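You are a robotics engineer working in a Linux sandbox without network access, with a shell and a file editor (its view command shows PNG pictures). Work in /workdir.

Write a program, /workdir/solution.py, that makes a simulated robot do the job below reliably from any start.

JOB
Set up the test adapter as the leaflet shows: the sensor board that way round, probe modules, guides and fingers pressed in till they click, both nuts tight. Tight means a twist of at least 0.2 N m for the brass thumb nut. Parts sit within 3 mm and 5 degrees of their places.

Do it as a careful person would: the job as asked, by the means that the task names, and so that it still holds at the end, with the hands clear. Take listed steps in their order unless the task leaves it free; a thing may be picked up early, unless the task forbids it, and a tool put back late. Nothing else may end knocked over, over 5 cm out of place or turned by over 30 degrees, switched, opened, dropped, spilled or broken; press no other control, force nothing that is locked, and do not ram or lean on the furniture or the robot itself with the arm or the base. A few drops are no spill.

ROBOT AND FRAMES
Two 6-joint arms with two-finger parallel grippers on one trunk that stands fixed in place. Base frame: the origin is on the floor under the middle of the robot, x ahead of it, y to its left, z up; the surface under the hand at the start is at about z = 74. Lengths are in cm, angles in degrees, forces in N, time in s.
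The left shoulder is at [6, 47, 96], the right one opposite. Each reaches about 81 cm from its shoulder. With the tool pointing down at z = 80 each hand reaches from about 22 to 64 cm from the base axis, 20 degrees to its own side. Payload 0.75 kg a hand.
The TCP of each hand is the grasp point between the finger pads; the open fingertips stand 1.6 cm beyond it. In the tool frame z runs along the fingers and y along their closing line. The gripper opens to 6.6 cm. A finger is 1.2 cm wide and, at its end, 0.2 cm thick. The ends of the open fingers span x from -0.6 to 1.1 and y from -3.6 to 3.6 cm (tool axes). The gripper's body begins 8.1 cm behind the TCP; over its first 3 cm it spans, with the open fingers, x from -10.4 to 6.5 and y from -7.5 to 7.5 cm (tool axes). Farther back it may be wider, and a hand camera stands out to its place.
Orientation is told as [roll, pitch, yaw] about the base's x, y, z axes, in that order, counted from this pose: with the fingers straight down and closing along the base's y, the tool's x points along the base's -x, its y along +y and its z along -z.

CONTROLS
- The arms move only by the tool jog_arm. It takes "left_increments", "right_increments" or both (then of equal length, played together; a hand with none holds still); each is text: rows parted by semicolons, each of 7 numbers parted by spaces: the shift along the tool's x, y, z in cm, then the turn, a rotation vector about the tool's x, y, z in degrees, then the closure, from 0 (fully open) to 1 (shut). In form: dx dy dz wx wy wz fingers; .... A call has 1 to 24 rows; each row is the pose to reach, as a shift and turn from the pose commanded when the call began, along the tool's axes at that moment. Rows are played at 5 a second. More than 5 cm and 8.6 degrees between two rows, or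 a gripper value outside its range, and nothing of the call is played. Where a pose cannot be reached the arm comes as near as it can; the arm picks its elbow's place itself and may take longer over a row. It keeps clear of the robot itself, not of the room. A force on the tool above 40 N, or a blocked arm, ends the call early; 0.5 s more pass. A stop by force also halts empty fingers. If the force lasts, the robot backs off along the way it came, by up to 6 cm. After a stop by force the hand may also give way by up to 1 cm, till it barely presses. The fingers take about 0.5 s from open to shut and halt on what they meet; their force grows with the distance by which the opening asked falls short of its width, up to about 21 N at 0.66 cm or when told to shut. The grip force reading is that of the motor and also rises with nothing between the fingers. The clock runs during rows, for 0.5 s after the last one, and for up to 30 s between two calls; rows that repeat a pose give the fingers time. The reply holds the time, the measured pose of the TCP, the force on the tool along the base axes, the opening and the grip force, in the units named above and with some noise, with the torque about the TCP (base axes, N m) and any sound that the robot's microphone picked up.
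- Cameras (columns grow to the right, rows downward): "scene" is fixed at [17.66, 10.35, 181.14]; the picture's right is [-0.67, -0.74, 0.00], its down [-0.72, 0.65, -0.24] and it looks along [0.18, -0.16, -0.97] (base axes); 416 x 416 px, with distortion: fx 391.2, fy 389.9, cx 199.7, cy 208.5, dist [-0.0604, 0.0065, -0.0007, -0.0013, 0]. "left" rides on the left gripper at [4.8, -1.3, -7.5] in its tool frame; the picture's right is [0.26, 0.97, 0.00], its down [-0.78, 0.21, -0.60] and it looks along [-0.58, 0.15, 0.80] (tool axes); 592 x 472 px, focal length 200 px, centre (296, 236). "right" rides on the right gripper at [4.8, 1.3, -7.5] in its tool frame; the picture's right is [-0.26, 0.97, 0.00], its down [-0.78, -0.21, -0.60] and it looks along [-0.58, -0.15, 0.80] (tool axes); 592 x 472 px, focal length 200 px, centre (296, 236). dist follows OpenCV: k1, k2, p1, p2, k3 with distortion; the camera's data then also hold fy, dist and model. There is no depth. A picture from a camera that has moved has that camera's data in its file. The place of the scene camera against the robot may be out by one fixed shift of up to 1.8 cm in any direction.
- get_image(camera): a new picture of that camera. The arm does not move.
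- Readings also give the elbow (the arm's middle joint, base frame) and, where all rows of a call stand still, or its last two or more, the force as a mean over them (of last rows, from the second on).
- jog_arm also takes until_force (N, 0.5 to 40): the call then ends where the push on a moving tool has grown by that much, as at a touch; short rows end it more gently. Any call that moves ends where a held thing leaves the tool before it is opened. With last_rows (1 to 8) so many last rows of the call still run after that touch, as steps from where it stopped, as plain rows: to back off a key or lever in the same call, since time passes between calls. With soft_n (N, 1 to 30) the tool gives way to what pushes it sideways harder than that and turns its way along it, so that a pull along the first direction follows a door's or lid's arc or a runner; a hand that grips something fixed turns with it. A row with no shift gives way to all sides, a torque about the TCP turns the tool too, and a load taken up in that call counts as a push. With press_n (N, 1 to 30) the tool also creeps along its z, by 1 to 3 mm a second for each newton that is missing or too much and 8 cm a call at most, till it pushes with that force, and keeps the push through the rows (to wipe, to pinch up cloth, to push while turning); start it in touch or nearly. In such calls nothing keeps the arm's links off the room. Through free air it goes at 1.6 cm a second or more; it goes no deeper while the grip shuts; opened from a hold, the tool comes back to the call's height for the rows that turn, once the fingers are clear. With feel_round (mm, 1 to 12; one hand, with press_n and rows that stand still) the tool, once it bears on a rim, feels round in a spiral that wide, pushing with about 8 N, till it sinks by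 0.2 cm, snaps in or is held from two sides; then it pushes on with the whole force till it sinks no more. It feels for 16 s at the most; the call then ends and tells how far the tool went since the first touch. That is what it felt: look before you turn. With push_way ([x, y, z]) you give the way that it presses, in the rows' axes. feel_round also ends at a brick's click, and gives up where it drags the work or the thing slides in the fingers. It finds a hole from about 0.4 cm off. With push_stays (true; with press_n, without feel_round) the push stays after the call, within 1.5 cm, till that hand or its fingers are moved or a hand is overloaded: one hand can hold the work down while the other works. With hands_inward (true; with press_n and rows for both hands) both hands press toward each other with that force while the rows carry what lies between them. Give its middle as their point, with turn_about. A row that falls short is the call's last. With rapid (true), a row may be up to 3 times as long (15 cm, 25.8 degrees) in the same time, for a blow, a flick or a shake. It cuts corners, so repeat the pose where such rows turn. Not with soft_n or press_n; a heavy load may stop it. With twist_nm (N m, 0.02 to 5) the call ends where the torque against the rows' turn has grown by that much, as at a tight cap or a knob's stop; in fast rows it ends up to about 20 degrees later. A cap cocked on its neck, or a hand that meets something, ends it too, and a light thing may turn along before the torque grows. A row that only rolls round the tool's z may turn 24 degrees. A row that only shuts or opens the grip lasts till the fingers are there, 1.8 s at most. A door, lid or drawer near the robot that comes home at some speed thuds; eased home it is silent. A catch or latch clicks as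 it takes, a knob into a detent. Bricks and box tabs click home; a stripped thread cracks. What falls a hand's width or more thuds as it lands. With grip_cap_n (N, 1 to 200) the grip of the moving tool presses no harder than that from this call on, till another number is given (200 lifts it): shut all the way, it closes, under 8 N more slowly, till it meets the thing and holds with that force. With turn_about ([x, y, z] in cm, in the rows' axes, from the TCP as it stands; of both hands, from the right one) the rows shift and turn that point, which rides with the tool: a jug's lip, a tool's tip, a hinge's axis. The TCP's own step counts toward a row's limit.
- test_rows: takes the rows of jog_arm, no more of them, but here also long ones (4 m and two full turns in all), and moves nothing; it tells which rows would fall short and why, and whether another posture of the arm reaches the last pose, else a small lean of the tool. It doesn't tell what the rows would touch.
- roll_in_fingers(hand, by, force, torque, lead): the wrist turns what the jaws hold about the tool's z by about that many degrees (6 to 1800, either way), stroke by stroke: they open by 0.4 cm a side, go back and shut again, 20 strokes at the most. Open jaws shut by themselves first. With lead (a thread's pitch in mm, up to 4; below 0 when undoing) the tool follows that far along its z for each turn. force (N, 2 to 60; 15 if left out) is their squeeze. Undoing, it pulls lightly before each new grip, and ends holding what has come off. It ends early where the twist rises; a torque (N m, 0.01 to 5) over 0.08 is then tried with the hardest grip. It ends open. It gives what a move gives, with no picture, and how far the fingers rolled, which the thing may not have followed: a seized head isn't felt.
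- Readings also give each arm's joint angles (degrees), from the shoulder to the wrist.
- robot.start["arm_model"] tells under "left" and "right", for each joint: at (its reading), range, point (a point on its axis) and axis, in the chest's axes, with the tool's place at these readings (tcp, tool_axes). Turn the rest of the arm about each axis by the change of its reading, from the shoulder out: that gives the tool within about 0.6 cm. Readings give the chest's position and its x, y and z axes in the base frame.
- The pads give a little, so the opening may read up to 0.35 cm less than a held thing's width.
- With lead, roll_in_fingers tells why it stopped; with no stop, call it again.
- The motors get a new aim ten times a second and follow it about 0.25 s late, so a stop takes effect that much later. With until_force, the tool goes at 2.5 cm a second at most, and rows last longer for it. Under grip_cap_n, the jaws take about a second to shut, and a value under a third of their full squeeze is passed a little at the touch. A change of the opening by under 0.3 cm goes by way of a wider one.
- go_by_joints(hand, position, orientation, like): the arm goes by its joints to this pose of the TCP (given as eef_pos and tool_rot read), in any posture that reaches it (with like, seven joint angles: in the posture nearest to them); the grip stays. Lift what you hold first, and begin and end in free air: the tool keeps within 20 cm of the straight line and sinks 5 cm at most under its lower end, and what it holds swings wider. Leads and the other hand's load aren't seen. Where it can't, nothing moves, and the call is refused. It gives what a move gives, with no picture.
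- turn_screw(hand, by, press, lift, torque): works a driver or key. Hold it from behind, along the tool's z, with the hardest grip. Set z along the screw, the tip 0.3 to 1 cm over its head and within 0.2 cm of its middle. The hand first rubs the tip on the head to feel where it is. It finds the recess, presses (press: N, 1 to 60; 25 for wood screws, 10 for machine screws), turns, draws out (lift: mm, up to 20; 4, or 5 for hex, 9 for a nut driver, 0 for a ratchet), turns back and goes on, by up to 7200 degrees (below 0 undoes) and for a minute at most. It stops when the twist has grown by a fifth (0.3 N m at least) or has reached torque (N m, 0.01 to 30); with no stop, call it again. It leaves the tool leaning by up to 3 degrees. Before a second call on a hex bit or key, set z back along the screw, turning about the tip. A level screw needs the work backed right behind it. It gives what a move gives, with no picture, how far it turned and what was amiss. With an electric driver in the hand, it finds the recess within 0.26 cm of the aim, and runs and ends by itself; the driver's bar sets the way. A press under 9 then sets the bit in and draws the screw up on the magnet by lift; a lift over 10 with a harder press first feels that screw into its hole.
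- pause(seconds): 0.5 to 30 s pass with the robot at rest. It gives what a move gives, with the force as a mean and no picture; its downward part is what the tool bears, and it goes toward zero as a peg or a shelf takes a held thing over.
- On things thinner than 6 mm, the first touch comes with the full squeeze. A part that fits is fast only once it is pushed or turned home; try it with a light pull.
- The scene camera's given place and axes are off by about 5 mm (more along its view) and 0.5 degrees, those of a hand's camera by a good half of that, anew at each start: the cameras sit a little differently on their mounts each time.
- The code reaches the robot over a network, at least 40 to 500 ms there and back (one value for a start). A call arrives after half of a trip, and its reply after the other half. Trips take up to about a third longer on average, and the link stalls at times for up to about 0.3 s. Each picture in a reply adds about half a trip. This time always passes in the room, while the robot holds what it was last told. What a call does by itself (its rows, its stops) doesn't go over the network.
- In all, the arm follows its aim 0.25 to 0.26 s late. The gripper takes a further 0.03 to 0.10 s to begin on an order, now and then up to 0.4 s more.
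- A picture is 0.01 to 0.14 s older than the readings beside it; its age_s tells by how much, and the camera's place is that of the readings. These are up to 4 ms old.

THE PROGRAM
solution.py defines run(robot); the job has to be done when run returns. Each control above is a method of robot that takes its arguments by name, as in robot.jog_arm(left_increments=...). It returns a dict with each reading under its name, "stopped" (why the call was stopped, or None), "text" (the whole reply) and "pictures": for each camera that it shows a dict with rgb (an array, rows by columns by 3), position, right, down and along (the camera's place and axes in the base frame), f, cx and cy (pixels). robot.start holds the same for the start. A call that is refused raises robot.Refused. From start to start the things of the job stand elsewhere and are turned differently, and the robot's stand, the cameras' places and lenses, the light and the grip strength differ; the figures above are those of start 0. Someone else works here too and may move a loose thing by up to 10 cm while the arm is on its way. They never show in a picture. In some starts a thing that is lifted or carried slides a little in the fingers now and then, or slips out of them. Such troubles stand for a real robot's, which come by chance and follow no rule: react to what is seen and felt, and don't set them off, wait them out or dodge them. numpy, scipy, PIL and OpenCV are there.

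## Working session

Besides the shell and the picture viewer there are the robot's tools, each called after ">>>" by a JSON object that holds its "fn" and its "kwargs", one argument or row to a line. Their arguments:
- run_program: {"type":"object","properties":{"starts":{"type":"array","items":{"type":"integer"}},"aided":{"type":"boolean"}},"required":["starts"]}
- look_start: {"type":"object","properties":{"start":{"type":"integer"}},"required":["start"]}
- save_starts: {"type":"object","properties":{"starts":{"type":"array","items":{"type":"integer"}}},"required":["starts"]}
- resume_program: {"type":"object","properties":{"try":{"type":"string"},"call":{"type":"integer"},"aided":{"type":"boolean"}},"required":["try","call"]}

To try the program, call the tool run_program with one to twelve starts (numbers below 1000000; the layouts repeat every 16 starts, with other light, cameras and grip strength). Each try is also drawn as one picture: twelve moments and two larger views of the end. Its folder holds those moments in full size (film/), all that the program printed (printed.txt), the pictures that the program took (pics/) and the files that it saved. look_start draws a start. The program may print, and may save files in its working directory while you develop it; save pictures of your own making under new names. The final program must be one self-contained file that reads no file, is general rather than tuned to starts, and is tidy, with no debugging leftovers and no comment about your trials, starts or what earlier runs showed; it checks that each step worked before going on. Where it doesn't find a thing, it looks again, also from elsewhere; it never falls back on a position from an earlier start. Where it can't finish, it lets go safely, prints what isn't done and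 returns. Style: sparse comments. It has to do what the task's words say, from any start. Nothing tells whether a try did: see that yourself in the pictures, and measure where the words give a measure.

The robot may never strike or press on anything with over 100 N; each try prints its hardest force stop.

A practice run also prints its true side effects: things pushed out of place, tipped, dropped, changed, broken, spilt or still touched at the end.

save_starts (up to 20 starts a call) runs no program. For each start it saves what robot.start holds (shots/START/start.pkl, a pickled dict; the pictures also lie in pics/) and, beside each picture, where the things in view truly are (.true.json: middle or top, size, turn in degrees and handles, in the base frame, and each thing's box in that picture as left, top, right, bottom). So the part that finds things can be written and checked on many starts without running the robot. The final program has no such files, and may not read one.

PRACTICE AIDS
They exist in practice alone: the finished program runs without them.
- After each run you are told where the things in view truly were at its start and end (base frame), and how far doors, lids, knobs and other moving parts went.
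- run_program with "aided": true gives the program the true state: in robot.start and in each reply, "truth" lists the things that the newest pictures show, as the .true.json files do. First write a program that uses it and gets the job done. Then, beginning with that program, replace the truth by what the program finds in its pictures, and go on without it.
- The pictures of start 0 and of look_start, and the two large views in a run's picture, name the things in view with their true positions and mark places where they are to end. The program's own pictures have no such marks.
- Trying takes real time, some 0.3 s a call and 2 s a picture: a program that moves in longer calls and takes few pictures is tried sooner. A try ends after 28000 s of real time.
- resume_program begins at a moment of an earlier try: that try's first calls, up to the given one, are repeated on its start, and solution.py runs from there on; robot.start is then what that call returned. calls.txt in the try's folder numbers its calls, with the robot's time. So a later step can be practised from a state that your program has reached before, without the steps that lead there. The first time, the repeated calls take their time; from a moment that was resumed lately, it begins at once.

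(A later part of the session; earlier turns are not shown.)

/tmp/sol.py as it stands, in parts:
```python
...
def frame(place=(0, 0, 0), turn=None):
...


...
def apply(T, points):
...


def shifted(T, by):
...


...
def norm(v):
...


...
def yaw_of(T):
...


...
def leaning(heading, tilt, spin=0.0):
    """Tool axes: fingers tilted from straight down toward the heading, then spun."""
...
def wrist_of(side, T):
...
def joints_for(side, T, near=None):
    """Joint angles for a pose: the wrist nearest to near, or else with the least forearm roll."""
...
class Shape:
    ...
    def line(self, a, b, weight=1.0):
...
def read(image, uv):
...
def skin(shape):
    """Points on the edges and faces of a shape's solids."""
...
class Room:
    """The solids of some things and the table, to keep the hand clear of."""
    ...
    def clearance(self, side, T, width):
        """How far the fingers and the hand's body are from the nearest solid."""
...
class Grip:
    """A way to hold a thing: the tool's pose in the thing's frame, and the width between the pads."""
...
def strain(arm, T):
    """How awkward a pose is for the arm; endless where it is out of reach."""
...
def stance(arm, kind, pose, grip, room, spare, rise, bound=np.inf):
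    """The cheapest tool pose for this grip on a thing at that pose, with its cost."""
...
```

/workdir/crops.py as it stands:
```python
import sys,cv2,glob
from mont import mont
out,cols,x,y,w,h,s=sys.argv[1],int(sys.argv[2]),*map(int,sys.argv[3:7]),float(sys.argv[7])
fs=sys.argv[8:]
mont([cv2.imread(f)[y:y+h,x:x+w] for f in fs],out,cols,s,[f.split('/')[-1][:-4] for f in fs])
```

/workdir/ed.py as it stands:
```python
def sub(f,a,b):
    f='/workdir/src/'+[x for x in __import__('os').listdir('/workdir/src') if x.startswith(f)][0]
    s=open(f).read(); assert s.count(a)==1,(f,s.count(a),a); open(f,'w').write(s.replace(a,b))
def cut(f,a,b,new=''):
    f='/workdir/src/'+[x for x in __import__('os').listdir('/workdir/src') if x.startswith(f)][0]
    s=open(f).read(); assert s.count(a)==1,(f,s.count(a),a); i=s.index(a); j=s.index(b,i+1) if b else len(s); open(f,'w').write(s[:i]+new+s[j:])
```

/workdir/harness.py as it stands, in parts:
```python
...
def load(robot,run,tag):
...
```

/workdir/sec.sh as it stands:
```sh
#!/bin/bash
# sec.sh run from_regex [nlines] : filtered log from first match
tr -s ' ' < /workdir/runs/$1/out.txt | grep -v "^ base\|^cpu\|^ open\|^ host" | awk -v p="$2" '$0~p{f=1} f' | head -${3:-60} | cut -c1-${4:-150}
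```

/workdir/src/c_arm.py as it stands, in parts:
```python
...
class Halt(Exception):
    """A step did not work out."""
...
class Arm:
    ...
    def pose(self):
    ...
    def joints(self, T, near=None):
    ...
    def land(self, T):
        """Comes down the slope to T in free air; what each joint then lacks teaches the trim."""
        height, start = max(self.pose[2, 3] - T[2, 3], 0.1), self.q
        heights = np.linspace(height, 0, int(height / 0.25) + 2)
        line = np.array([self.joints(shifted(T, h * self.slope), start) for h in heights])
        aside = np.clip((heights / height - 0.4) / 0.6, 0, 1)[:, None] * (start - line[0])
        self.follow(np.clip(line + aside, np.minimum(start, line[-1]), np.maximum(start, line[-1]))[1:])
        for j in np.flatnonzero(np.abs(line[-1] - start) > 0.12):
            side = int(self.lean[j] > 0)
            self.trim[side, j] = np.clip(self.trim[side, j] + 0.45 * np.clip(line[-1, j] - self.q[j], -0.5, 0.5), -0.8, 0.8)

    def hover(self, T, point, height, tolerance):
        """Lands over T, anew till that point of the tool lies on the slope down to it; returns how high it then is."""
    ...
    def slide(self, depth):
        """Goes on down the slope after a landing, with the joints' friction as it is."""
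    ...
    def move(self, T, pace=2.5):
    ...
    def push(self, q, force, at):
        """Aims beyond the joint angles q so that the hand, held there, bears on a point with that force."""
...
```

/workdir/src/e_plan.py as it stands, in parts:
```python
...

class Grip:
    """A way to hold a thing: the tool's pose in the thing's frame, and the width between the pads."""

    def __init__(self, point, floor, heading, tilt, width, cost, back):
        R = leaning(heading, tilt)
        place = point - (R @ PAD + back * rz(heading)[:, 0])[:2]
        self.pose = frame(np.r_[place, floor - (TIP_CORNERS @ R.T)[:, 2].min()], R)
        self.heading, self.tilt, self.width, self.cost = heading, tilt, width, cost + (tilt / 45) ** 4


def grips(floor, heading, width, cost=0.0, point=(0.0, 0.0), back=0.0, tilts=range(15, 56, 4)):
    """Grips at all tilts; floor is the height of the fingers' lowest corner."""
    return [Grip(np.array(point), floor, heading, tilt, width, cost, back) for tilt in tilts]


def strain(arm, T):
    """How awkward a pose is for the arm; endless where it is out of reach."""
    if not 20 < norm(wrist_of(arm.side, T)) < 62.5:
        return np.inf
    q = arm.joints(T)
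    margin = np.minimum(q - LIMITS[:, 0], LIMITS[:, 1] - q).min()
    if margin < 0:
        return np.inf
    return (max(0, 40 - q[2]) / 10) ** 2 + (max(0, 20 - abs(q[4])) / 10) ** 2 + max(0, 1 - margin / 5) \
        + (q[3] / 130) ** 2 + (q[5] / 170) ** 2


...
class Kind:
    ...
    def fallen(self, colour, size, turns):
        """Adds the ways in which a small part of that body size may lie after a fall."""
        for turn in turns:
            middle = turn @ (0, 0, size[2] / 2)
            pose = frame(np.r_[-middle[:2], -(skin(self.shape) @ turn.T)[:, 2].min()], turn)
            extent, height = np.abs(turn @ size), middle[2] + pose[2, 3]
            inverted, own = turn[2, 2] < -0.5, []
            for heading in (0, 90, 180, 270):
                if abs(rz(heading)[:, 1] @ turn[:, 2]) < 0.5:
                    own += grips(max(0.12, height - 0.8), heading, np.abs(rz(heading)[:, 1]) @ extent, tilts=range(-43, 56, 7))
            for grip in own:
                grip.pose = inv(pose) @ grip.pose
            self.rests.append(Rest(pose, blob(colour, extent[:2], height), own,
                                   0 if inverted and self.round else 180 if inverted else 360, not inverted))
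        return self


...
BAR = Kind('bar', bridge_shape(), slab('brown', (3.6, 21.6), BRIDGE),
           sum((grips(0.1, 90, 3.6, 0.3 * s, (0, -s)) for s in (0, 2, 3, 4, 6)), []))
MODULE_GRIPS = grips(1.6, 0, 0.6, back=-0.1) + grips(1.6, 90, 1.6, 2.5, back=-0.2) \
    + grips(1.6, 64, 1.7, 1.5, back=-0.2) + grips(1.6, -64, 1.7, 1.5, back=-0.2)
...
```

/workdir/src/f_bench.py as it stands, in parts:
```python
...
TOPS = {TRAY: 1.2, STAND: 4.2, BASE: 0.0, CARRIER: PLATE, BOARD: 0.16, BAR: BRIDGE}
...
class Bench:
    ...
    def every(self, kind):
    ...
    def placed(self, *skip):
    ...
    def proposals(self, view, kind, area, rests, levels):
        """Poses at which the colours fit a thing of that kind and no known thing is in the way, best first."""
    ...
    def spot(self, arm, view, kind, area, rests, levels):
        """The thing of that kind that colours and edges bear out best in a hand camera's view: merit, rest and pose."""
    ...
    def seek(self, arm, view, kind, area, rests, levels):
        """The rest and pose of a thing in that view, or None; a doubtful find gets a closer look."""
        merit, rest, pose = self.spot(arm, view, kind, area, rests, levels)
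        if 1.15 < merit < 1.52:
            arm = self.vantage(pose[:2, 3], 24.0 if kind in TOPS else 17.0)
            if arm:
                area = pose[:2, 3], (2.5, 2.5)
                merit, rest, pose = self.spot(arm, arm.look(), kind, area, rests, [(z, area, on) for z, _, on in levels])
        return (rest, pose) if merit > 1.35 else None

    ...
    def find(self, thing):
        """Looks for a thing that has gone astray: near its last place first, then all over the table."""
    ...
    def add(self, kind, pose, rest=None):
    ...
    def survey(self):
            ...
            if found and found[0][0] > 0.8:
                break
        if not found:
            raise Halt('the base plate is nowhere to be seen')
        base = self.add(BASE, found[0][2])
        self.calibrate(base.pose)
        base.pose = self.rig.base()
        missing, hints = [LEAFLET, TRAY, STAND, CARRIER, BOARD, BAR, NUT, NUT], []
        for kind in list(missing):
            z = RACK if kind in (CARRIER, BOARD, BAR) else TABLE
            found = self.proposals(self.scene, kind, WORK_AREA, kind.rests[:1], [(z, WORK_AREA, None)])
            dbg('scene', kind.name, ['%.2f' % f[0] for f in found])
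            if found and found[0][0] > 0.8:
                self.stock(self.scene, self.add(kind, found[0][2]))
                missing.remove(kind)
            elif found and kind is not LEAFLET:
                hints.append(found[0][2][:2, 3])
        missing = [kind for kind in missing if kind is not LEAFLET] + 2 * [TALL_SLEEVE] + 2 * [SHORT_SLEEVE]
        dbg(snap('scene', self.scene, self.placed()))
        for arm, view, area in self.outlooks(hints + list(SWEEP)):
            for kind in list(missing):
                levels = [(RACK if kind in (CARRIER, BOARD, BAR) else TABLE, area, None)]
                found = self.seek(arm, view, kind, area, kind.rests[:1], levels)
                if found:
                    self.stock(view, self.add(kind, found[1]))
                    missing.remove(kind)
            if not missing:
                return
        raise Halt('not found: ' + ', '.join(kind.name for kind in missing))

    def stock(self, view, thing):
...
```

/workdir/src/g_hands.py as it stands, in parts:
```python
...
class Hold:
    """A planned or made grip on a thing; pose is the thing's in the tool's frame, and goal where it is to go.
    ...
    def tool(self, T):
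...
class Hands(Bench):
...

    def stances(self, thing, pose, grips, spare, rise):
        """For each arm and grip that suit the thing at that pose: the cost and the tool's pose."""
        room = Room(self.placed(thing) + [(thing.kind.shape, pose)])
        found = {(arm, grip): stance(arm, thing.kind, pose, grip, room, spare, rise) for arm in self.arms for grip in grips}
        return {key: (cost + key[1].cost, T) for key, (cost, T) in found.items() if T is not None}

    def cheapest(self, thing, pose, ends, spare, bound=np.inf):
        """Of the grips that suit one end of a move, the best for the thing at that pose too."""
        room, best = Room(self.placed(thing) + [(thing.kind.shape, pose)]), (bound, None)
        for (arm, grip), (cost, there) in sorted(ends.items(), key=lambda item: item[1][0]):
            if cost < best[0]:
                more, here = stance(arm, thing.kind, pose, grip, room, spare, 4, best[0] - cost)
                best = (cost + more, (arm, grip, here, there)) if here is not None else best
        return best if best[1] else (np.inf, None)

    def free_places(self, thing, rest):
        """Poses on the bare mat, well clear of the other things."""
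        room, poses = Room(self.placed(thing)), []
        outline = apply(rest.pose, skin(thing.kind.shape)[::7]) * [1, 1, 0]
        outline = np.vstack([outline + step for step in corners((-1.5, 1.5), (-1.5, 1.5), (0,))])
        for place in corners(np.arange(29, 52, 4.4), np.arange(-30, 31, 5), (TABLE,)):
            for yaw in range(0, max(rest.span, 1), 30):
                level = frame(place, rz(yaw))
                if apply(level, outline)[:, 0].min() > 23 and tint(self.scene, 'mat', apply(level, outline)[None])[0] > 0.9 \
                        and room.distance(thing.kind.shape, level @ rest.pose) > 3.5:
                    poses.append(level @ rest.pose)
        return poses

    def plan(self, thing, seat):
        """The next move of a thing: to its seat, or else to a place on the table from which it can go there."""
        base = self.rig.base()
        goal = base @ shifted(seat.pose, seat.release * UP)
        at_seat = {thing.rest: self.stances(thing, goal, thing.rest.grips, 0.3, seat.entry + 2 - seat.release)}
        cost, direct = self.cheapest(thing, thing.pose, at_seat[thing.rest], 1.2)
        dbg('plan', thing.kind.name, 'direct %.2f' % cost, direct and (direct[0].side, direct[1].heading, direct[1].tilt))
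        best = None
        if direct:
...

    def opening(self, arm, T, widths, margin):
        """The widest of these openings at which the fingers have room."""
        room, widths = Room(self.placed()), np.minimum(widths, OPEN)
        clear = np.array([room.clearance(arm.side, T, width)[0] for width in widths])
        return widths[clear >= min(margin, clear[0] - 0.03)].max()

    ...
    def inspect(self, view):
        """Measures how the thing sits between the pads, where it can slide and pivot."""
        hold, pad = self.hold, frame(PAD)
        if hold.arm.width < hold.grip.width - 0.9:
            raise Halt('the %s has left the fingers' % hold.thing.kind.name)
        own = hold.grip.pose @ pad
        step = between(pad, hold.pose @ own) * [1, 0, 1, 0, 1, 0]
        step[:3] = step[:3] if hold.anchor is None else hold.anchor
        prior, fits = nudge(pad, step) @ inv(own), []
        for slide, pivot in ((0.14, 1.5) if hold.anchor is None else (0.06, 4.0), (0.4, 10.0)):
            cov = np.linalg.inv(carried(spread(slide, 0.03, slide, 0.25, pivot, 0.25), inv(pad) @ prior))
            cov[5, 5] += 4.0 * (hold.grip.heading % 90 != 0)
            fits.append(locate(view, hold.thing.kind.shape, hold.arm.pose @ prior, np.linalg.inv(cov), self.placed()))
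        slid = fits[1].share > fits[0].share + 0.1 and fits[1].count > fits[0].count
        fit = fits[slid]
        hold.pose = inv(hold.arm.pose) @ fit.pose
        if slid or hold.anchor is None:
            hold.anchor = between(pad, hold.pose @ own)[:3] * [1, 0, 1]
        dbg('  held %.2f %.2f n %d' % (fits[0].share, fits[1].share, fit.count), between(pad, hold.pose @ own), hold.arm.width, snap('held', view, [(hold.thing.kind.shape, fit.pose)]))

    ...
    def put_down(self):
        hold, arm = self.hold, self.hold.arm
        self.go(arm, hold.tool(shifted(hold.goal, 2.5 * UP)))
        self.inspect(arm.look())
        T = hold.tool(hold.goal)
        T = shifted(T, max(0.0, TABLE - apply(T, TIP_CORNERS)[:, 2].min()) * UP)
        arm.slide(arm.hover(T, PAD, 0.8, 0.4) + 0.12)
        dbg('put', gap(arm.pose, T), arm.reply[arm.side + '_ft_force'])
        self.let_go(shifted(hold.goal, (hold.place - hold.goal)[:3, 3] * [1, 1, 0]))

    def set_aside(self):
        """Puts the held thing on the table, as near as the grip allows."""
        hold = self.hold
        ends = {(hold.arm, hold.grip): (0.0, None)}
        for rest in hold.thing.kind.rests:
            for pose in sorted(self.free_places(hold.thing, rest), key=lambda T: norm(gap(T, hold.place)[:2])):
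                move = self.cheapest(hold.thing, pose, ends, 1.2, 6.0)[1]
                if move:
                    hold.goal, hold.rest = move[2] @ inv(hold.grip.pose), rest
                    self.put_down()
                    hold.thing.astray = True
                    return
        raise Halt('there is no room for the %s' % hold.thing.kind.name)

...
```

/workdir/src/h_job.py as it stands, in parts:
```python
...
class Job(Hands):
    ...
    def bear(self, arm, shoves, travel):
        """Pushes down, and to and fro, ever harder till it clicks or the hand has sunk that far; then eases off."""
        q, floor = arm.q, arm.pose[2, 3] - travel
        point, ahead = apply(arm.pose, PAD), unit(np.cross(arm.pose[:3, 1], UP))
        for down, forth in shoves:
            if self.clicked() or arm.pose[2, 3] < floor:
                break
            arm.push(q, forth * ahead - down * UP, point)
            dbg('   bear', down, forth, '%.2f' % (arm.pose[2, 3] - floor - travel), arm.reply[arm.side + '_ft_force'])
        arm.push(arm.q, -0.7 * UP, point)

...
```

```bash
cd /workdir && ./sec.sh 036_start3 "CHECKPOINT s5" 420 130 | grep -v "^go\|^ cand\|^sight\|^ held\|hover" | head -130
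```

```text
CHECKPOINT s5 call 260 t 443.0
===== short sleeve [ 0. -9.5 0. ] attempt 0 call 260
plan short sleeve direct 0.59 ('right', 0, 15)
HALT the short sleeve is not where it was
===== short sleeve [ 0. -9.5 0. ] attempt 1 call 265
#43
plan short sleeve direct 0.59 ('right', 0, 15)
grip 1.68 of 1.76 [ 0.19 -0.11 0.12] [ 0.18 -0.14 0.07 -0.16 -0.29 0.22]
land (0, 0) [ 0.05 -0.02 -0.38] 3.3 [-0.01 -0.19 0.12]
 seen [ 0.03 -0.01 -0.42] lean 0.2
 lower 6.41 [-0.02 -0.03 6.57 0.1 0.04 -0.28] [1.4, 1.5, 2.9]
 lower 4.83 [ 0.01 -0.03 4.95 -0.13 0.03 -0.13] [0.1, 1.6, 3.0]
 lower 3.25 [-0.11 -0.09 3.16 -0.29 0.37 -0.21] [-9.1, -7.7, 2.5]
 lower 1.68 [-0.09 -0.04 1.78 -0.16 0.18 -0.13] [-1.2, -0.9, 2.9]
 lower 0.10 [-0.1 -0.09 0.13 -0.15 0.32 -0.11] [-9.3, -6.6, 2.4]
examine ['0.74', '0.82'] 30 tint 1.00 [-0.09 0.01 0.11 -0.07 -0.81 -0. ] [] #48
CHECKPOINT s6 call 295 t 496.5
===== short sleeve [0. 9.5 0. ] attempt 0 call 295
plan short sleeve direct 0.75 ('left', 0, 27)
grip 1.67 of 1.76 [ 0.11 -0.01 0.14] [ 0.11 0.02 0.07 -0.22 -0.12 0.18]
land (0, 0) [ 0.07 -0.01 -0.53] 3.6 [ 0.08 -0.29 -0.21]
 seen [ 0.06 -0.01 -0.6 ] lean 0.9
 lower 6.26 [ 0.14 0.02 6.67 -0.29 -0.35 -0.04] [11.9, -9.5, -1.8]
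 lower 4.72 [ 0.32 -0.14 6.54 -0.62 -1.42 -0.4 ] [-4.4, 4.4, 18.0]
examine ['0.90', '0.91', '0.87', '0.37', '0.35', '0.23', '0.13', '0.13', '0.17', '0.15', '0.40'] 15 tint 1.00 [ 0.01 0.01 0.06 0.0
CHECKPOINT s7 call 322 t 546.9
===== carrier [0. 0. 1.8] attempt 0 call 322
plan carrier direct 2.81 ('left', 0, 43)
grip 4.89 of 5.04 [-0.35 -0.04 0.11] [-0.42 -0.07 0.05 -0.14 -0.27 -0.07]
land (0, 0) [ 0.02 0.07 -0.3 ] 1.6 [ 0.36 0.04 -0.35]
 seen [-0. 0.04 -0.31] lean 0.4
level 0 -0.04 [ 0.04 0.09 -0.81] [ 0.04 0.09 -0.83]
 lower 4.41 [ 0.08 0.06 4.75 0.14 -0.48 0. ] [-4.9, 5.3, 5.0]
 lower 3.04 [ 0.06 0.03 3.2 -0.21 -0.42 -0. ] [0.7, -1.9, 2.8]
 lower 1.67 [ 0.11 -0.06 2.23 -0.58 -0.56 -0.16] [0.6, -1.2, 2.7]
 lower 0.30 [ 0.12 -0.04 0.5 -0.28 -0.37 -0.25] [-3.9, 6.2, 1.6]
examine ['0.76', '0.78', '0.78', '0.49', '0.48'] 173 tint 0.77 [ 0.09 0.03 -0.13 0.39 0.39 0.38] [] #60
CHECKPOINT s8 call 353 t 602.2
===== guide [ 0. -6.83 2.6 ] attempt 0 call 353
plan guide direct 2.17 ('right', 90, 27)
grip 3.13 of 3.20 [ 0.23 -0. 0.18] [ 0.22 0. 0.16 0.09 -0.05 0.11]
land (0, 0) [0.07 0.11 0.13] 3.1 [ 0.04 -0.08 0.16]
 push 4 0 [-0.09 -0.04 -0.15] 1.2
 push 5 -3 [-0.09 -0.03 -0.17] 5.4
 << 379 jog_arm None heard: snap
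 push 5 3 [ 0.04 0.01 -0.58] 6.1
 seen [ 0.08 0.08 -0.59] lean 0.5
examine ['0.89', '0.89', '0.58', '0.71', '0.51', '0.50', '0.55', '0.40'] 20 tint 0.86 [ 0.01 0.01 0.04 -0.01 -0.01 0.44] ['snap'] 
CHECKPOINT s9 call 384 t 659.4
===== guide [0. 6.83 2.6 ] attempt 0 call 384
plan guide direct 4.78 ('right', 69.6, 47)
 staged 3.36 right 0 15 [46.6 -5. 74.6] 30
grip 1.07 of 1.20 [ 0.17 0. -0.09] [ 0.16 0.01 -0.13 0.39 -0.57 -0.19]
put [ 0.03 -0.01 -0.04 -0.33 0.08 0.18] [1.5, 1.5, 4.3]
plan guide direct 1.77 ('left', -69.6, 35)
grip 3.24 of 3.39 [ 0.25 -0.3 0.37] [ 0.27 -0.28 0.31 -0.59 -0.6 -0.07]
land (0, 0) [ 0.09 -0.08 0.03] 2.7 [ 0.03 -0.32 -0.01]
 push 4 0 [ 0.03 0.07 -0.56] 5.0
 seen [ 0.03 -0.04 -0.64] lean 0.7
 << 427 jog_arm None heard: snap
 bear 4 0 0.06 [-6.1, 3.8, 4.8]
 << 429 jog_arm None heard: pop
examine ['0.87', '0.86', '0.59', '0.59', '0.47', '0.41', '0.43', '0.71'] 32 tint 1.00 [ 0. -0.04 0.13 0.61 -0.99 -0.66] ['snap', '
HALT the guide does not sit right
===== guide [0. 6.83 2.6 ] attempt 1 call 431
plan guide direct 3.95 ('left', -69.6, 35)
 << 440 jog_arm None heard: snap
grip 3.25 of 3.39 [-0.02 -0.07 -0.12] [ 0.13 -0.03 -0.17 -0.34 0.12 0.34]
 << 441 jog_arm None heard: pop
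land (0, 0) [ 0.02 0.07 -0.22] 1.9 [-0.07 0.15 0.17]
 << 450 jog_arm None heard: snap
 push 4 0 [ 0.03 0.09 -0.46] 6.1
 seen [-0. 0.08 -0.54] lean 1.3
examine ['0.82', '0.88', '0.60', '0.61', '0.49', '0.53', '0.58', '0.59'] 20 tint 1.00 [-0. -0.01 0.04 0.17 -0.59 0.21] ['snap'] #7
CHECKPOINT s10 call 455 t 784.9
===== sensor board [0. 0. 2.6] attempt 0 call 455
plan sensor board direct 4.01 ('left', -38.6, 47)
grip 3.71 of 3.84 [-0.35 0.05 0.04] [-0.3 0.06 0. -0.23 -0.19 0.29]
land (0, 0) [-0.04 -0.09 -0.4 ] 3.3 [ 0.11 0.08 -0.04]
 seen [-0.07 -0.08 -0.39] lean 0.9
 lower 0.00 [-0.07 -0.1 0.25 -0.45 -0.2 -0.03] [-9.9, 10.5, 3.3]
examine ['0.80', '0.80', '0.81'] 79 tint 0.59 [ 0.03 -0. -0.02 0.44 -1.42 0.13] [] #84
CHECKPOINT s11 call 479 t 828.5
===== tall sleeve [ 0. -9.5 2.6] attempt 0 call 479
plan tall sleeve direct 0.63 ('right', 0, 15)
grip 1.58 of 1.76 [ 0.14 -0.01 0.02] [ 0.09 -0.02 -0.03 -0.28 0.03 0.46]
land (0, 0) [ 0.02 -0.01 -0.34] 4.2 [-0.03 -0.08 0.15]
 push 4 0 [-0.05 -0.09 -0.82] 2.1
 seen [-0.13 -0.08 -0.9 ] lean 2.3
 lower 3.70 [ 0. -0.07 3.5 -0.26 0.24 -0.2 ] [16.0, 11.2, -2.2]
 lower 2.50 [-0.06 -0.01 2.55 -0.02 0.11 0.05] [1.0, 2.5, 2.6]
 lower 1.30 [-0.07 0.01 1.36 -0.08 0.22 0.1 ] [2.0, 0.3, 2.6]
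 lower 0.10 [-0.01 -0. 0.18 -0.14 0.26 0.17] [0.4, 0.8, 2.9]
examine ['0.67', '0.70'] 24 tint 0.98 [ 0. 0.05 0.1 -0.42 -0.78 -0. ] [] #89
CHECKPOINT s12 call 508 t 881.6
===== tall sleeve [0. 9.5 2.6] attempt 0 call 508
plan tall sleeve direct 0.84 ('left', 0, 31)
grip 1.69 of 1.76 [ 0.19 -0.03 0.18] [ 0.2 -0.02 0.09 0.06 -0.42 -0.17]
land (0, 0) [-0.01 0.07 -0.8 ] 3.2 [ 0.09 0. -0. ]
 seen [-0.04 0.04 -0.89] lean 0.1
 lower 3.71 [-0.09 0.09 3.25 0.34 0.43 -0.07] [-9.0, 5.9, 2.3]
 lower 2.50 [0.02 0.08 2.35 0.25 0.16 0.1 ] [-0.1, -1.3, 3.7]
 lower 1.30 [-0.02 0.1 1.13 0.21 0.18 0.05] [0.0, 0.5, 2.9]
 lower 0.10 [0.04 0.08 0.09 0.15 0.12 0.16] [0.5, -1.0, 4.2]
examine ['0.85', '0.81'] 37 tint 0.95 [-0.02 0.02 0.11 0.05 -0.75 0. ] [] #94
CHECKPOINT s13 call 534 t 928.4
===== bar [0. 0. 5.6] attempt 0 call 534
plan bar direct inf
HALT no grip leads the bar to its seat
===== bar [0. 0. 5.6] attempt 1 call 534
plan bar direct inf
HALT no grip leads the bar to its seat
===== bar [0. 0. 5.6] attempt 2 call 536
plan bar direct inf
HALT no grip leads the bar to its seat
===== bar [0. 0. 5.6] attempt 3 call 538
plan bar direct inf
HALT no grip leads the bar to its seat
===== bar [0. 0. 5.6] attempt 4 call 540
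plan bar direct inf
HALT no grip leads the bar to its seat
===== bar [0. 0. 5.6] attempt 5 call 542
plan bar direct inf
HALT no grip leads the bar to its seat
===== bar [0. 0. 5.6] attempt 6 call 544
plan bar direct inf
HALT no grip leads the bar to its seat
===== bar [0. 0. 5.6] attempt 7 call 546
plan bar direct inf
HALT no grip leads the bar to its seat
```

```bash
cd /workdir && python3 - <<'E'
from ed import *
sub('h_', "arm.push(arm.q, -0.7 * UP, point)", "arm.push(arm.q, -3.5 * UP, point)")
sub('c_', "0.45 * np.clip(line[-1, j] - self.q[j], -0.5, 0.5), -0.8, 0.8)", "0.4 * np.clip(line[-1, j] - self.q[j], -0.35, 0.35), -0.6, 0.6)")
E
cat > t32.py <<'E'
exec(open('dev.py').read())
job,seats=load(None,'036_start3','s13')
seat=seats[14]; thing=job.every(BAR)[0]
base=job.rig.base(); goal=base@shifted(seat.pose,seat.release*UP)
print(thing.pose[:3,3],yaw_of(thing.pose),goal[:3,3])
room=Room(job.placed(thing)+[(BAR.shape,goal)])
for arm in job.arms:
  for g in BAR.rests[0].grips:
    for turn in BAR.turns:
        T=goal@turn@g.pose
        s=strain(arm,T); 
        if s<9: print(arm.side,g.heading,g.tilt,'%.1f'%g.pose[1,3],'%.2f %.2f'%(s,strain(arm,shifted(T,(seat.entry+2-seat.release)*UP))),np.array(room.clearance(arm.side,T,g.width+.3)),arm.joints(T).round())
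S=job.stances(thing,thing.pose,BAR.rests[0].grips,1.2,4)
print([(a.side,g.tilt,round(g.pose[1,3],1),round(c,1)) for (a,g),(c,T) in S.items()])
E
python3 t32.py | cut -c1-600 | head -60
```

```text
[63.22 27.54 75.2 ] -16.500000000000004 [58.57 -4.22 82.1 ]
right 90 43 -0.5 2.22 3.59 [0.14 0.12] [ 30.  68.  29.  37.  65. -74.]
right 90 47 -0.6 0.96 0.96 [ 0.15 -0.17] [ 29.  66.  35.  43.  62. -79.]
right 90 51 -0.7 0.57 0.44 [ 0.14 -0.26] [ 28.  65.  39.  49.  60. -85.]
right 90 55 -0.8 0.55 0.42 [ 0.14 -0.38] [ 27.  64.  42.  55.  59. -90.]
right 90 35 -2.3 3.18 inf [0.15 2.16] [ 30.  68.  25.  28.  71. -68.]
right 90 39 -2.4 0.93 1.69 [0.15 1.81] [ 29.  65.  33.  34.  66. -74.]
right 90 43 -2.5 0.34 0.54 [0.14 1.49] [ 28.  63.  38.  39.  63. -79.]
right 90 47 -2.6 0.36 0.33 [0.15 1.19] [ 27.  62.  42.  45.  61. -84.]
right 90 51 -2.7 0.43 0.38 [0.15 0.93] [ 26.  62.  45.  51.  60. -89.]
right 90 55 -2.8 0.50 0.45 [0.14 0.7 ] [ 26.  61.  48.  56.  59. -94.]
right 90 35 -3.3 1.15 2.98 [0.15 2.73] [ 29.  65.  31.  29.  69. -71.]
right 90 39 -3.4 0.35 0.72 [0.14 2.44] [ 28.  63.  37.  34.  65. -76.]
right 90 43 -3.5 0.32 0.30 [0.14 2.17] [ 27.  61.  42.  40.  62. -81.]
right 90 47 -3.6 0.38 0.34 [0.15 1.93] [ 26.  61.  45.  46.  61. -86.]
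right 90 51 -3.7 0.44 0.40 [0.15 1.71] [ 26.  60.  48.  51.  60. -91.]
right 90 55 -3.8 0.51 0.46 [0.14 1.52] [ 25.  60.  50.  57.  59. -96.]
right 90 31 -4.2 1.61 inf [0.14 3.  ] [ 30.  65.  29.  25.  72. -68.]
right 90 35 -4.3 0.41 1.06 [0.15 3.  ] [ 29.  62.  36.  30.  67. -73.]
right 90 39 -4.4 0.28 0.33 [0.15 3.  ] [ 28.  61.  41.  35.  64. -78.]
right 90 43 -4.5 0.33 0.30 [0.14 3.  ] [ 27.  60.  45.  41.  62. -83.]
right 90 47 -4.6 0.39 0.35 [0.14 2.66] [ 26.  59.  48.  46.  60. -88.]
right 90 51 -4.7 0.46 0.41 [0.15 2.49] [ 25.  59.  50.  52.  60. -93.]
right 90 55 -4.8 0.52 0.48 [0.14 2.34] [ 24.  59.  52.  58.  59. -98.]
right 90 23 -6.0 4.08 inf [0.14 3.  ] [ 30.  67.  23.  17.  79. -64.]
right 90 27 -6.1 0.81 3.24 [0.15 3.  ] [ 29.  63.  32.  21.  73. -68.]
right 90 31 -6.2 0.25 0.69 [0.14 3.  ] [ 28.  60.  38.  26.  69. -72.]
right 90 35 -6.3 0.26 0.25 [0.15 3.  ] [ 27.  59.  43.  31.  65. -77.]
right 90 39 -6.4 0.31 0.28 [0.15 3.  ] [ 26.  58.  47.  36.  63. -81.]
right 90 43 -6.5 0.36 0.32 [0.14 3.  ] [ 25.  57.  50.  42.  61. -86.]
right 90 47 -6.6 0.42 0.38 [0.15 3.  ] [ 24.  57.  52.  47.  60. -91.]
right 90 51 -6.7 0.48 0.44 [0.14 3.  ] [ 23.  57.  54.  53.  60. -96.]
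right 90 55 -6.8 0.55 0.50 [0.14 3.  ] [  22.   57.   56.   58.   60. -100.]
[]
```

```bash
cd /workdir && cat > t33.py <<'E'
exec(open('dev.py').read())
import json
class A: pass
arm=A(); arm.side='left'; arm.errors=np.zeros(12); arm.joints=lambda T,near=None: joints_for('left',T,near)
for s in range(16):
    d=json.load(open(sorted(glob.glob('shots/%d/pics/*scene.true.json'%s))[0])); d=d if isinstance(d,list) else d['things']
    t=[t for t in d if 'bridge' in t['name']][0]
    P=frame([t['centre'][0]-.5,t['centre'][1],75.2],rz(t['yaw']+90)); out=[]
    for smax in (3,6,9):
      for side in range(0,45,2):
        ok=[]
        for turn in (0,180):
          for sg in (-1,1):
            for tilt in range(-40,56,5):
              for y in np.linspace(-smax,smax,3):
                R=ry(sg*side)@leaning(90,tilt); T=P@frame(turn=rz(turn))@frame(np.array([0,y,0.5])-R@PAD,R)
                if norm(wrist_of('left',T))<59.6 and strain(arm,T)<3: ok.append((tilt,y))
        if ok: break
      out.append((side,ok[len(ok)//2] if ok else None))
    print(s,t['centre'],t['yaw'],[(a,b[0],float(b[1])) for a,b in out])
E
python3 t33.py; python3 crops.py v/a.png 2 0 200 220 216 4 shots/7/pics/000_scene.png shots/3/pics/000_scene.png
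```

```text
0 [54.7, 21.5, 75.7] -106.0 [(0, -25, 0.0), (0, -25, -6.0), (0, -25, -9.0)]
1 [58.3, 31.7, 75.7] -72.0 [(0, -10, 0.0), (0, -10, -6.0), (0, -15, -9.0)]
2 [54.3, 31.6, 75.7] -61.0 [(0, -20, 3.0), (0, -15, -6.0), (0, -20, -9.0)]
3 [63.9, 27.6, 75.7] -107.0 [(4, -20, -3.0), (4, 25, 6.0), (4, -25, -9.0)]
4 [66.9, 24.1, 75.7] -98.0 [(12, 0, 3.0), (10, 10, -6.0), (10, 0, -9.0)]
5 [59.5, 22.2, 75.7] -97.0 [(0, 5, 0.0), (0, 5, -6.0), (0, 0, -9.0)]
6 [71.1, 29.4, 75.7] -88.0 [(16, -10, 3.0), (14, 15, -6.0), (14, 5, -9.0)]
7 [73.2, 33.5, 75.7] -57.0 [(0, 45, -3.0), (0, 35, -6.0), (0, 25, -9.0)]
8 [59.6, 22.4, 75.7] -125.0 [(0, 45, 0.0), (0, 45, 0.0), (0, 45, 9.0)]
9 [65.3, 22.9, 75.7] -74.0 [(0, 35, -3.0), (0, 25, 0.0), (0, 20, 0.0)]
10 [56.4, 27.0, 75.7] -84.0 [(0, -15, 0.0), (0, -15, -6.0), (0, -20, -9.0)]
11 [52.0, 23.6, 75.7] -109.0 [(0, -40, 0.0), (0, -40, 6.0), (0, -35, -9.0)]
12 [53.6, 30.5, 75.7] -65.0 [(0, -20, 0.0), (0, -25, 0.0), (0, -25, -9.0)]
13 [64.0, 29.5, 75.7] -94.0 [(0, 10, -3.0), (0, -5, -6.0), (0, -5, -9.0)]
14 [58.1, 25.6, 75.7] -66.0 [(0, 0, 3.0), (0, 0, 0.0), (0, -5, 0.0)]
15 [54.0, 20.3, 75.7] -127.0 [(0, 50, -3.0), (0, 50, 6.0), (0, 50, 9.0)]
```

View /workdir/v/a.png

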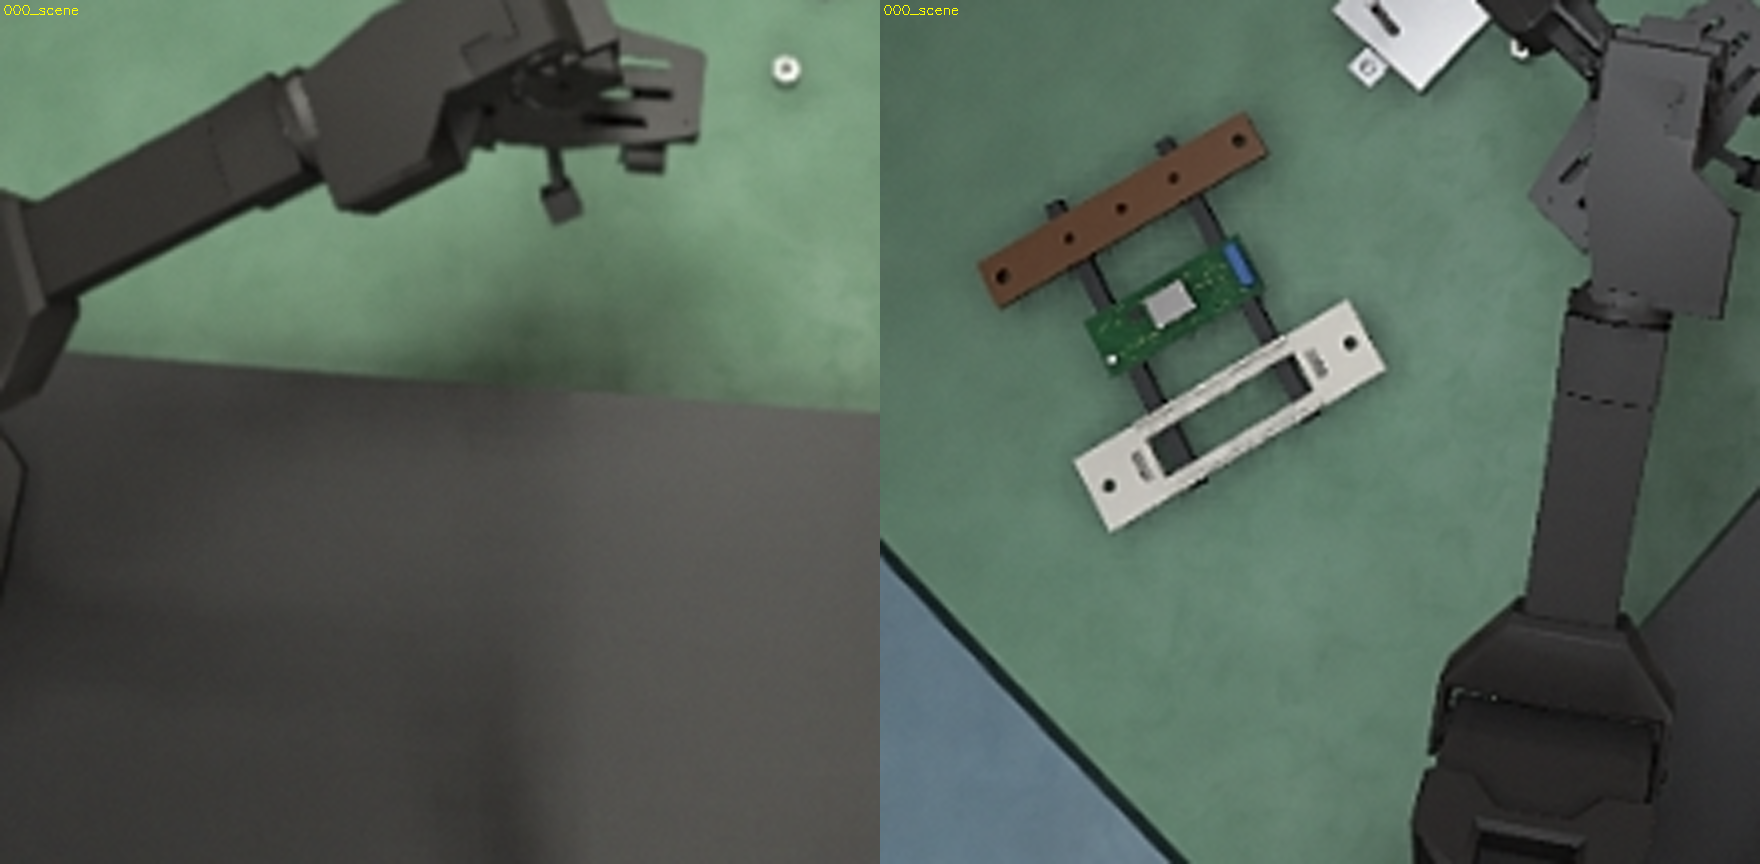

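```bash
cd /workdir && cat > t34.py <<'E'
exec(open('dev.py').read())
import time
for run,xy,yaw in (('036_start5',(47.3,-16.3),143),('036_start1',(54.8,-26.5),71)):
    job,seats=load(None,run,'survey')
    seat=seats[0]; thing=max(job.every(RED),key=lambda t:t.pose[1,3]); thing.holder=None
    for k,yw in ((1,yaw),(1,yaw+180)):
        rest=RED.rests[k]; thing.rest=rest; thing.pose=frame((*xy,TABLE),rz(yw))@rest.pose
        goal=job.rig.base()@seat.pose
        S=job.stances(thing,thing.pose,rest.grips,1.2,4)
        print(run,yw,'source',[(a.side[0],g.heading,g.tilt,round(float(c),1)) for (a,g),(c,T) in S.items()])
        S=job.stances(thing,goal,rest.grips,.3,2.7)
        print('   seat',[(a.side[0],g.heading,g.tilt,round(float(c),1)) for (a,g),(c,T) in S.items()])
        t=time.time()
        try: job.plan(thing,seat)
        except Halt as e: print(e)
        print(time.time()-t)
E
python3 t34.py | cut -c1-700; grep "^plan\|cand" runs/036_start1/out.txt | sed -n '18,40p' | cut -c1-120
```

```text
036_start5 143 source [('r', 90, -29, 2.6), ('r', 90, -22, 1.6), ('r', 90, -15, 1.6), ('r', 90, -8, 1.7), ('r', 90, -1, 2.3), ('r', 90, 6, 3.8), ('r', 270, 13, 1.0), ('r', 270, 20, 0.8), ('r', 270, 27, 1.0), ('r', 270, 34, 2.0)]
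   seat []
plan red probe module direct inf
no grip leads the red probe module to its seat
1.4181625843048096
036_start5 323 source [('r', 90, 13, 1.0), ('r', 90, 20, 0.8), ('r', 90, 27, 1.0), ('r', 90, 34, 2.0), ('r', 270, -29, 2.6), ('r', 270, -22, 1.6), ('r', 270, -15, 1.6), ('r', 270, -8, 1.7), ('r', 270, -1, 2.3), ('r', 270, 6, 3.8)]
   seat []
plan red probe module direct inf
no grip leads the red probe module to its seat
2.335463523864746
036_start1 71 source []
   seat []
plan red probe module direct inf
no grip leads the red probe module to its seat
0.03552556037902832
036_start1 251 source []
   seat []
plan red probe module direct inf
no grip leads the red probe module to its seat
0.03484845161437988
  cand tall sleeve 0 [ 43.45 -13.45  74.  ] score 1.00 share 0.78 n 21
  cand tall sleeve 0 [53.39 -8.81 74.  ] score 0.77 share 0.40 n 11
  cand tall sleeve 0 [53.43 -2.74 74.  ] score 0.77 share 0.46 n 11
  cand tall sleeve 0 [53.39 -8.81 74.  ] score 0.77 share 0.40 n 11
  cand tall sleeve 0 [53.43 -2.74 74.  ] score 0.77 share 0.46 n 11
  cand short sleeve 0 [43.01 -0.5  74.  ] score 0.94 share 0.89 n 21
  cand short sleeve 0 [ 47.58 -25.35  74.  ] score 0.88 share 0.29 n 7
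  cand short sleeve 0 [ 47.58 -25.35  74.  ] score 0.88 share 0.29 n 7
  cand tall sleeve 0 [44.15  3.9  74.  ] score 1.00 share 0.88 n 24
  cand tall sleeve 0 [56.96  8.31 74.  ] score 0.85 share 0.48 n 13
  cand short sleeve 0 [50.45 -3.07 74.  ] score 0.76 share 0.91 n 11
plan red probe module direct 4.44 ('right', 64, 47)
  cand red probe module 0 [ 54.75 -26.77  74.67] score 0.98 share 0.86 n 15
  cand red probe module 1 [ 54.99 -27.34  74.75] score 0.98 share 0.83 n 21
  cand red probe module 3 [ 54.45 -26.86  76.5 ] score 0.98 share 0.54 n 13
  cand red probe module 2 [ 54.5  -27.09  75.3 ] score 0.94 share 0.54 n 13
  cand red probe module 2 [ 53.73 -27.31  75.3 ] score 0.82 share 0.53 n 13
  cand red probe module 3 [ 55.82 -27.07  76.5 ] score 0.74 share 0.32 n 7
  cand red probe module 0 [ 56.17 -26.98  74.67] score 0.74 share 0.64 n 10
plan red probe module direct 4.51 ('right', 64, 39)
  cand red probe module 0 [ 55.18 -26.74  74.67] score 0.99 share 0.55 n 9
  cand red probe module 1 [ 54.93 -27.32  74.75] score 0.98 share 0.84 n 24
  cand red probe module 3 [ 54.53 -26.66  76.5 ] score 0.98 share 0.47 n 16
```

```bash
cd /workdir && cat > e5.py <<'E'
from ed import *
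cut('e_', "class Grip:", "def strain(", '''class Grip:
    """A way to hold a thing: the tool's pose in the thing's frame, and the width between the pads.

    A canted grip leans across the fingers too, to reach farther; level is the same grip without that.
    """

    def __init__(self, point, floor, heading, tilt, width, cost, back=0.0, cant=0):
        R = rot(rz(heading)[:, 0] * cant) @ leaning(heading, tilt)
        place = point - (R @ PAD + back * rz(heading)[:, 0])[:2]
        self.pose = frame(np.r_[place, floor - abs(cant) / 55 - (TIP_CORNERS @ R.T)[:, 2].min()], R)
        self.heading, self.tilt, self.width, self.cant = heading, tilt, width, cant
        self.cost = cost + (tilt / 45) ** 4 + abs(cant) / 8
        self.level = Grip(point, floor, heading, tilt, width, cost, back) if cant else self


def grips(floor, heading, width, cost=0.0, point=(0.0, 0.0), back=0.0, tilts=range(15, 56, 4), cant=0):
    """Grips at all tilts; floor is the height of the fingers' lowest corner."""
    return [Grip(np.array(point), floor, heading, tilt, width, cost, back, cant) for tilt in tilts]


''')
sub('e_', '''                if abs(rz(heading)[:, 1] @ turn[:, 2]) < 0.5:
                    own += grips(max(0.12, height - 0.8), heading, np.abs(rz(heading)[:, 1]) @ extent, tilts=range(-43, 56, 7))''',
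'''                endwise = abs(rz(heading)[:, 1] @ turn[:, 2]) > 0.5
                width = np.ptp(skin(self.shape)[:, 2]) if endwise else np.abs(rz(heading)[:, 1]) @ extent
                if not (endwise and self.round):
                    own += grips(max(0.12, height - 0.8), heading, width, 2.0 * endwise,
                                 tilts=range(-15, 35, 12) if endwise else range(-50, 56, 7))''')
sub('e_', '''           sum((grips(0.1, 90, 3.6, 0.3 * s, (0, -s)) for s in (0, 2, 3, 4, 6)), []))''',
'''           sum((grips(0.1, 90, 3.6, 0.3 * s, (0, -s)) for s in (0, 2, 3, 4, 6)), [])
           + sum((grips(0.1, 90, 3.7, tilts=range(-15, 46, 10), cant=cant) for cant in (0, -7, 7, -13, 13, -19, 19)), []))''')
cut('g_', "    def stances(", "    def free_places(", '''    def stances(self, thing, pose, grips, spare, rise):
        """For each arm and grip that suit the thing at that pose: the cost, the tool's pose and no rest."""
        room = Room(self.placed(thing) + [(thing.kind.shape, pose)])
        found = {(arm, grip): stance(arm, thing.kind, pose, grip, room, spare, rise) for arm in self.arms for grip in grips}
        return {key: (cost + key[1].cost, T, None) for key, (cost, T) in found.items() if T is not None}

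    def cheapest(self, thing, pose, ends, bound=np.inf):
        """Of the grips that suit the end of a move, the best for the thing at that pose too: its cost and the move."""
        room, best = Room(self.placed(thing) + [(thing.kind.shape, pose)]), (bound, None)
        for (arm, grip), (cost, there, rest) in sorted(ends.items(), key=lambda item: item[1][0]):
            if cost < best[0]:
                more, here = stance(arm, thing.kind, pose, grip, room, 1.2, 4, best[0] - cost)
                if here is not None:
                    best = cost + more, Hold(arm, thing, grip, here, there @ inv(grip.level.pose), rest)
        return best if best[1] else (np.inf, None)

''')
cut('g_', "    def plan(", "    def opening(", '''    def relay(self, thing, onward, bounds):
        """Ends of moves on the table, for the arms and grips in bounds, from which the onward moves can be made.

        onward holds the ends of these for each way to lie; an end has to cost less than its bound.
        """
        ends, bounds, base = {}, dict(bounds), self.rig.base()
        for rest in [rest for rest in onward if rest.steady and onward[rest] and bounds]:
            for pose in self.free_places(thing, rest):
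                more = 0.02 * (norm(gap(pose, thing.pose)[:2]) + norm(gap(pose, base)[:2]))
                more += self.cheapest(thing, pose, onward[rest], max(bounds.values()) - more)[0]
                room = Room(self.placed(thing) + [(thing.kind.shape, pose)])
                for (arm, grip), bound in bounds.items():
                    if more + grip.cost < bound:
                        cost, T = stance(arm, thing.kind, pose, grip.level, room, 1.2, 4, bound - more - grip.cost)
                        if T is not None:
                            ends[arm, grip] = more + grip.cost + cost, T, rest
                            bounds[arm, grip] = ends[arm, grip][0] - 0.1
            if ends:
                break
        return ends

    def plan(self, thing, seat):
        """The next move of a thing: to its seat, or else to a place on the table from which it can go on."""
        base, rests = self.rig.base(), thing.kind.rests
        goal = base @ shifted(seat.pose, seat.release * UP)

        def at_seat(rest):
            return self.stances(thing, goal, [grip for grip in rest.grips if not grip.cant], 0.3, seat.entry + 2 - seat.release)

        cost, hold = self.cheapest(thing, thing.pose, at_seat(thing.rest))
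        dbg('plan', thing.kind.name, 'direct %.2f' % cost, hold and (hold.arm.side, hold.grip.heading, hold.grip.tilt))
        if hold:
            hold.goal = shifted(inv(base) @ hold.goal, -seat.release * UP)
        if cost < 4.3:
            return hold
        bound, onward = np.clip(cost - 2.5, 4.3, 25), {rest: at_seat(rest) for rest in rests}
        starts = {key: bound - start[0] + key[1].cost
                  for key, start in self.stances(thing, thing.pose, thing.rest.grips, 1.2, 4).items()}
        hold = self.cheapest(thing, thing.pose, self.relay(thing, onward, starts))[1] or hold
        for rest in [rest for rest in [thing.rest] + rests[1:2] if rest.steady and starts]:
            if hold is None:
                ends = self.relay(thing, onward, {(arm, grip): 16 for arm in self.arms for grip in rest.grips})
                hold = self.cheapest(thing, thing.pose, self.relay(thing, {rest: ends}, starts))[1]
        if hold is None:
            raise Halt('no grip leads the %s to its seat' % thing.kind.name)
        dbg(hold.rest and say('  staged', rests.index(hold.rest), hold.arm.side, hold.grip.heading, hold.grip.tilt, hold.grip.cant, hold.goal[:3, 3], '%.0f' % yaw_of(hold.goal @ inv(hold.rest.pose))))
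        return hold

''')
cut('g_', "        T = hold.tool(hold.goal)\n", "        arm.slide(arm.hover(T, PAD, 0.8", '''        T = hold.goal @ hold.grip.level.pose if hold.grip.cant else hold.tool(hold.goal)
        lowest = apply(T, np.vstack([TIP_CORNERS, apply(hold.pose, skin(hold.thing.kind.shape))]))[:, 2].min()
        T = shifted(T, (TABLE - lowest) * UP)
''')
cut('g_', "        ends = {(hold.arm, hold.grip): (0.0, None)}", "        raise Halt('there is no room", '''        for rest in [rest for rest in hold.thing.kind.rests if rest.steady]:
            for pose in sorted(self.free_places(hold.thing, rest), key=lambda T: norm(gap(T, hold.place)[:2])):
                T = stance(hold.arm, hold.thing.kind, pose, hold.grip.level, Room(self.placed()), 1.2, 4, 6.0)[1]
                if T is not None:
                    hold.goal, hold.rest = T @ inv(hold.grip.level.pose), rest
                    self.put_down()
                    hold.thing.astray = True
                    return
''')
sub('g_', '''            cov[5, 5] += 4.0 * (hold.grip.heading % 90 != 0)
''', '''            cov[4:, 4:] += np.diag([(hold.grip.cant / 2) ** 2, 4.0 * (hold.grip.heading % 90 != 0)])
''')
sub('f_', "        if 1.15 < merit < 1.52:", "        if 1.15 < merit and (merit < 1.52 or len(rests) > 1):")
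cut('f_', "            for kind in list(missing):\n                levels", "            if not missing:", '''            finds = [(self.spot(arm, view, kind, area, kind.rests[:1], level(kind, area))[0], kind) for kind in set(missing)]
            for merit, kind in sorted(finds, key=lambda find: -find[0] - (find[1] in TOPS)) * 2:
                found = merit > 1.15 and kind in missing and self.seek(arm, view, kind, area, kind.rests[:1], level(kind, area))
                if found:
                    self.stock(view, self.add(kind, found[1]))
                    missing.remove(kind)
''')
E
python3 e5.py; grep -n "RACK\|def survey" src/f_bench.py
```

```text
10:RACK = TABLE + 1.2
103:        levels = [(TABLE, area, None)] + ([(RACK, area, None)] if kind in (CARRIER, BOARD, BAR) else [])
234:    def survey(self):
249:            z = RACK if kind in (CARRIER, BOARD, BAR) else TABLE
```

```bash
cd /workdir && cat > e6.py <<'E'
from ed import *
cut('f_', "            finds = [(self.spot(", "            if not missing:", '''            kinds = list(dict.fromkeys(missing))
            while kinds:
                searches = {kind: (arm, view, kind, area, kind.rests[:1], [(GROUND.get(kind, TABLE), area, None)]) for kind in kinds}
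                merits = {kind: self.spot(*search)[0] for kind, search in searches.items()}
                best = max(merits, key=merits.get)
                found = self.seek(*searches[best])
                if found:
                    self.stock(view, self.add(best, found[1]))
                    missing.remove(best)
                kinds = [kind for kind in kinds if merits[kind] > 1.15 and kind in missing and (found or kind is not best)]
''')
sub('f_', "RACK = TABLE + 1.2\n", "GROUND = dict.fromkeys((CARRIER, BOARD, BAR), TABLE + 1.2)\n")
sub('f_', "levels = [(TABLE, area, None)] + ([(RACK, area, None)] if kind in (CARRIER, BOARD, BAR) else [])", "levels = [(z, area, None) for z in {TABLE, GROUND.get(kind, TABLE)}]")
sub('f_', '''            z = RACK if kind in (CARRIER, BOARD, BAR) else TABLE
            found = self.proposals(self.scene, kind, WORK_AREA, kind.rests[:1], [(z, WORK_AREA, None)])''', '''            found = self.proposals(self.scene, kind, WORK_AREA, kind.rests[:1], [(GROUND.get(kind, TABLE), WORK_AREA, None)])''')
E
python3 e6.py; python3 t34.py | grep -v "source\|seat" | cut -c1-300; cat > t32.py <<'E'
exec(open('dev.py').read())
import time
job,seats=load(None,'036_start3','s13')
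seat=seats[14]; thing=job.every(BAR)[0]
for xy,yaw in (((63.2,27.5),-17),((66.4,24.1),-8),((70.6,29.4),2),((72.7,33.5),33),((54,20.3),-37),((52,23.6),-19)):
    thing.pose=frame((*xy,75.2),rz(yaw)); t=time.time()
    try:
        h=job.plan(thing,seat); print(h.arm.joints(h.source).round(),h.grip.pose[:3,3]); 
        if h.rest: thing.pose=h.goal; h=job.plan(thing,seat); print(h.grip.pose[:3,3])
    except Halt as e: print(e)
    print('%.1f s'%(time.time()-t))
E
python3 t32.py
```

```text
plan bar direct inf
  staged 0 left 90 -5 7 [46.6 10.  74. ] 150
[ 21.  62.  45.  -7.  68. -82.] [0.15 0.61 1.67]
plan bar direct 3.58 ('right', 90, 39)
[-0.   -4.43  2.08]
3.7 s
plan bar direct inf
  staged 0 left 90 -15 -13 [46.6 10.  74. ] -60
[16. 66. 38. 14. 63. 93.] [-0.25  0.82  1.58]
plan bar direct 3.66 ('right', 90, 43)
[-0.   -2.52  2.06]
2.2 s
plan bar direct inf
  staged 0 left 90 -15 -19 [46.6 10.  74. ] -60
[12. 67. 38. 12. 55. 97.] [-0.37  0.82  1.42]
plan bar direct 3.66 ('right', 90, 43)
[-0.   -2.52  2.06]
1.7 s
plan bar direct inf
  staged 0 left 90 35 0 [46.6 10.  74. ] 150
[  0.  65.  44.  35.  56. -71.] [-0.   -4.34  2.09]
plan bar direct 3.58 ('right', 90, 39)
[-0.   -4.43  2.08]
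3.2 s
plan bar direct inf
  staged 0 left 90 -15 0 [46.6 10.  74. ] -60
[23. 56. 56. 14. 73. 72.] [0.   0.82 1.86]
plan bar direct 3.66 ('right', 90, 43)
[-0.   -2.52  2.06]
6.7 s
plan bar direct inf
  staged 0 left 90 -15 0 [46.6 10.  74. ] 150
[ 34.  49.  70. -17.  66. -67.] [0.   0.82 1.86]
plan bar direct 3.58 ('right', 90, 39)
[-0.   -4.43  2.08]
6.5 sTraceback (most recent call last):
  File "/workdir/t34.py", line 10, in <module>
    print(run,yw,'source',[(a.side[0],g.heading,g.tilt,round(float(c),1)) for (a,g),(c,T) in S.items()])
                                                                                    ^^^^^
ValueError: too many values to unpack (expected 2)
```

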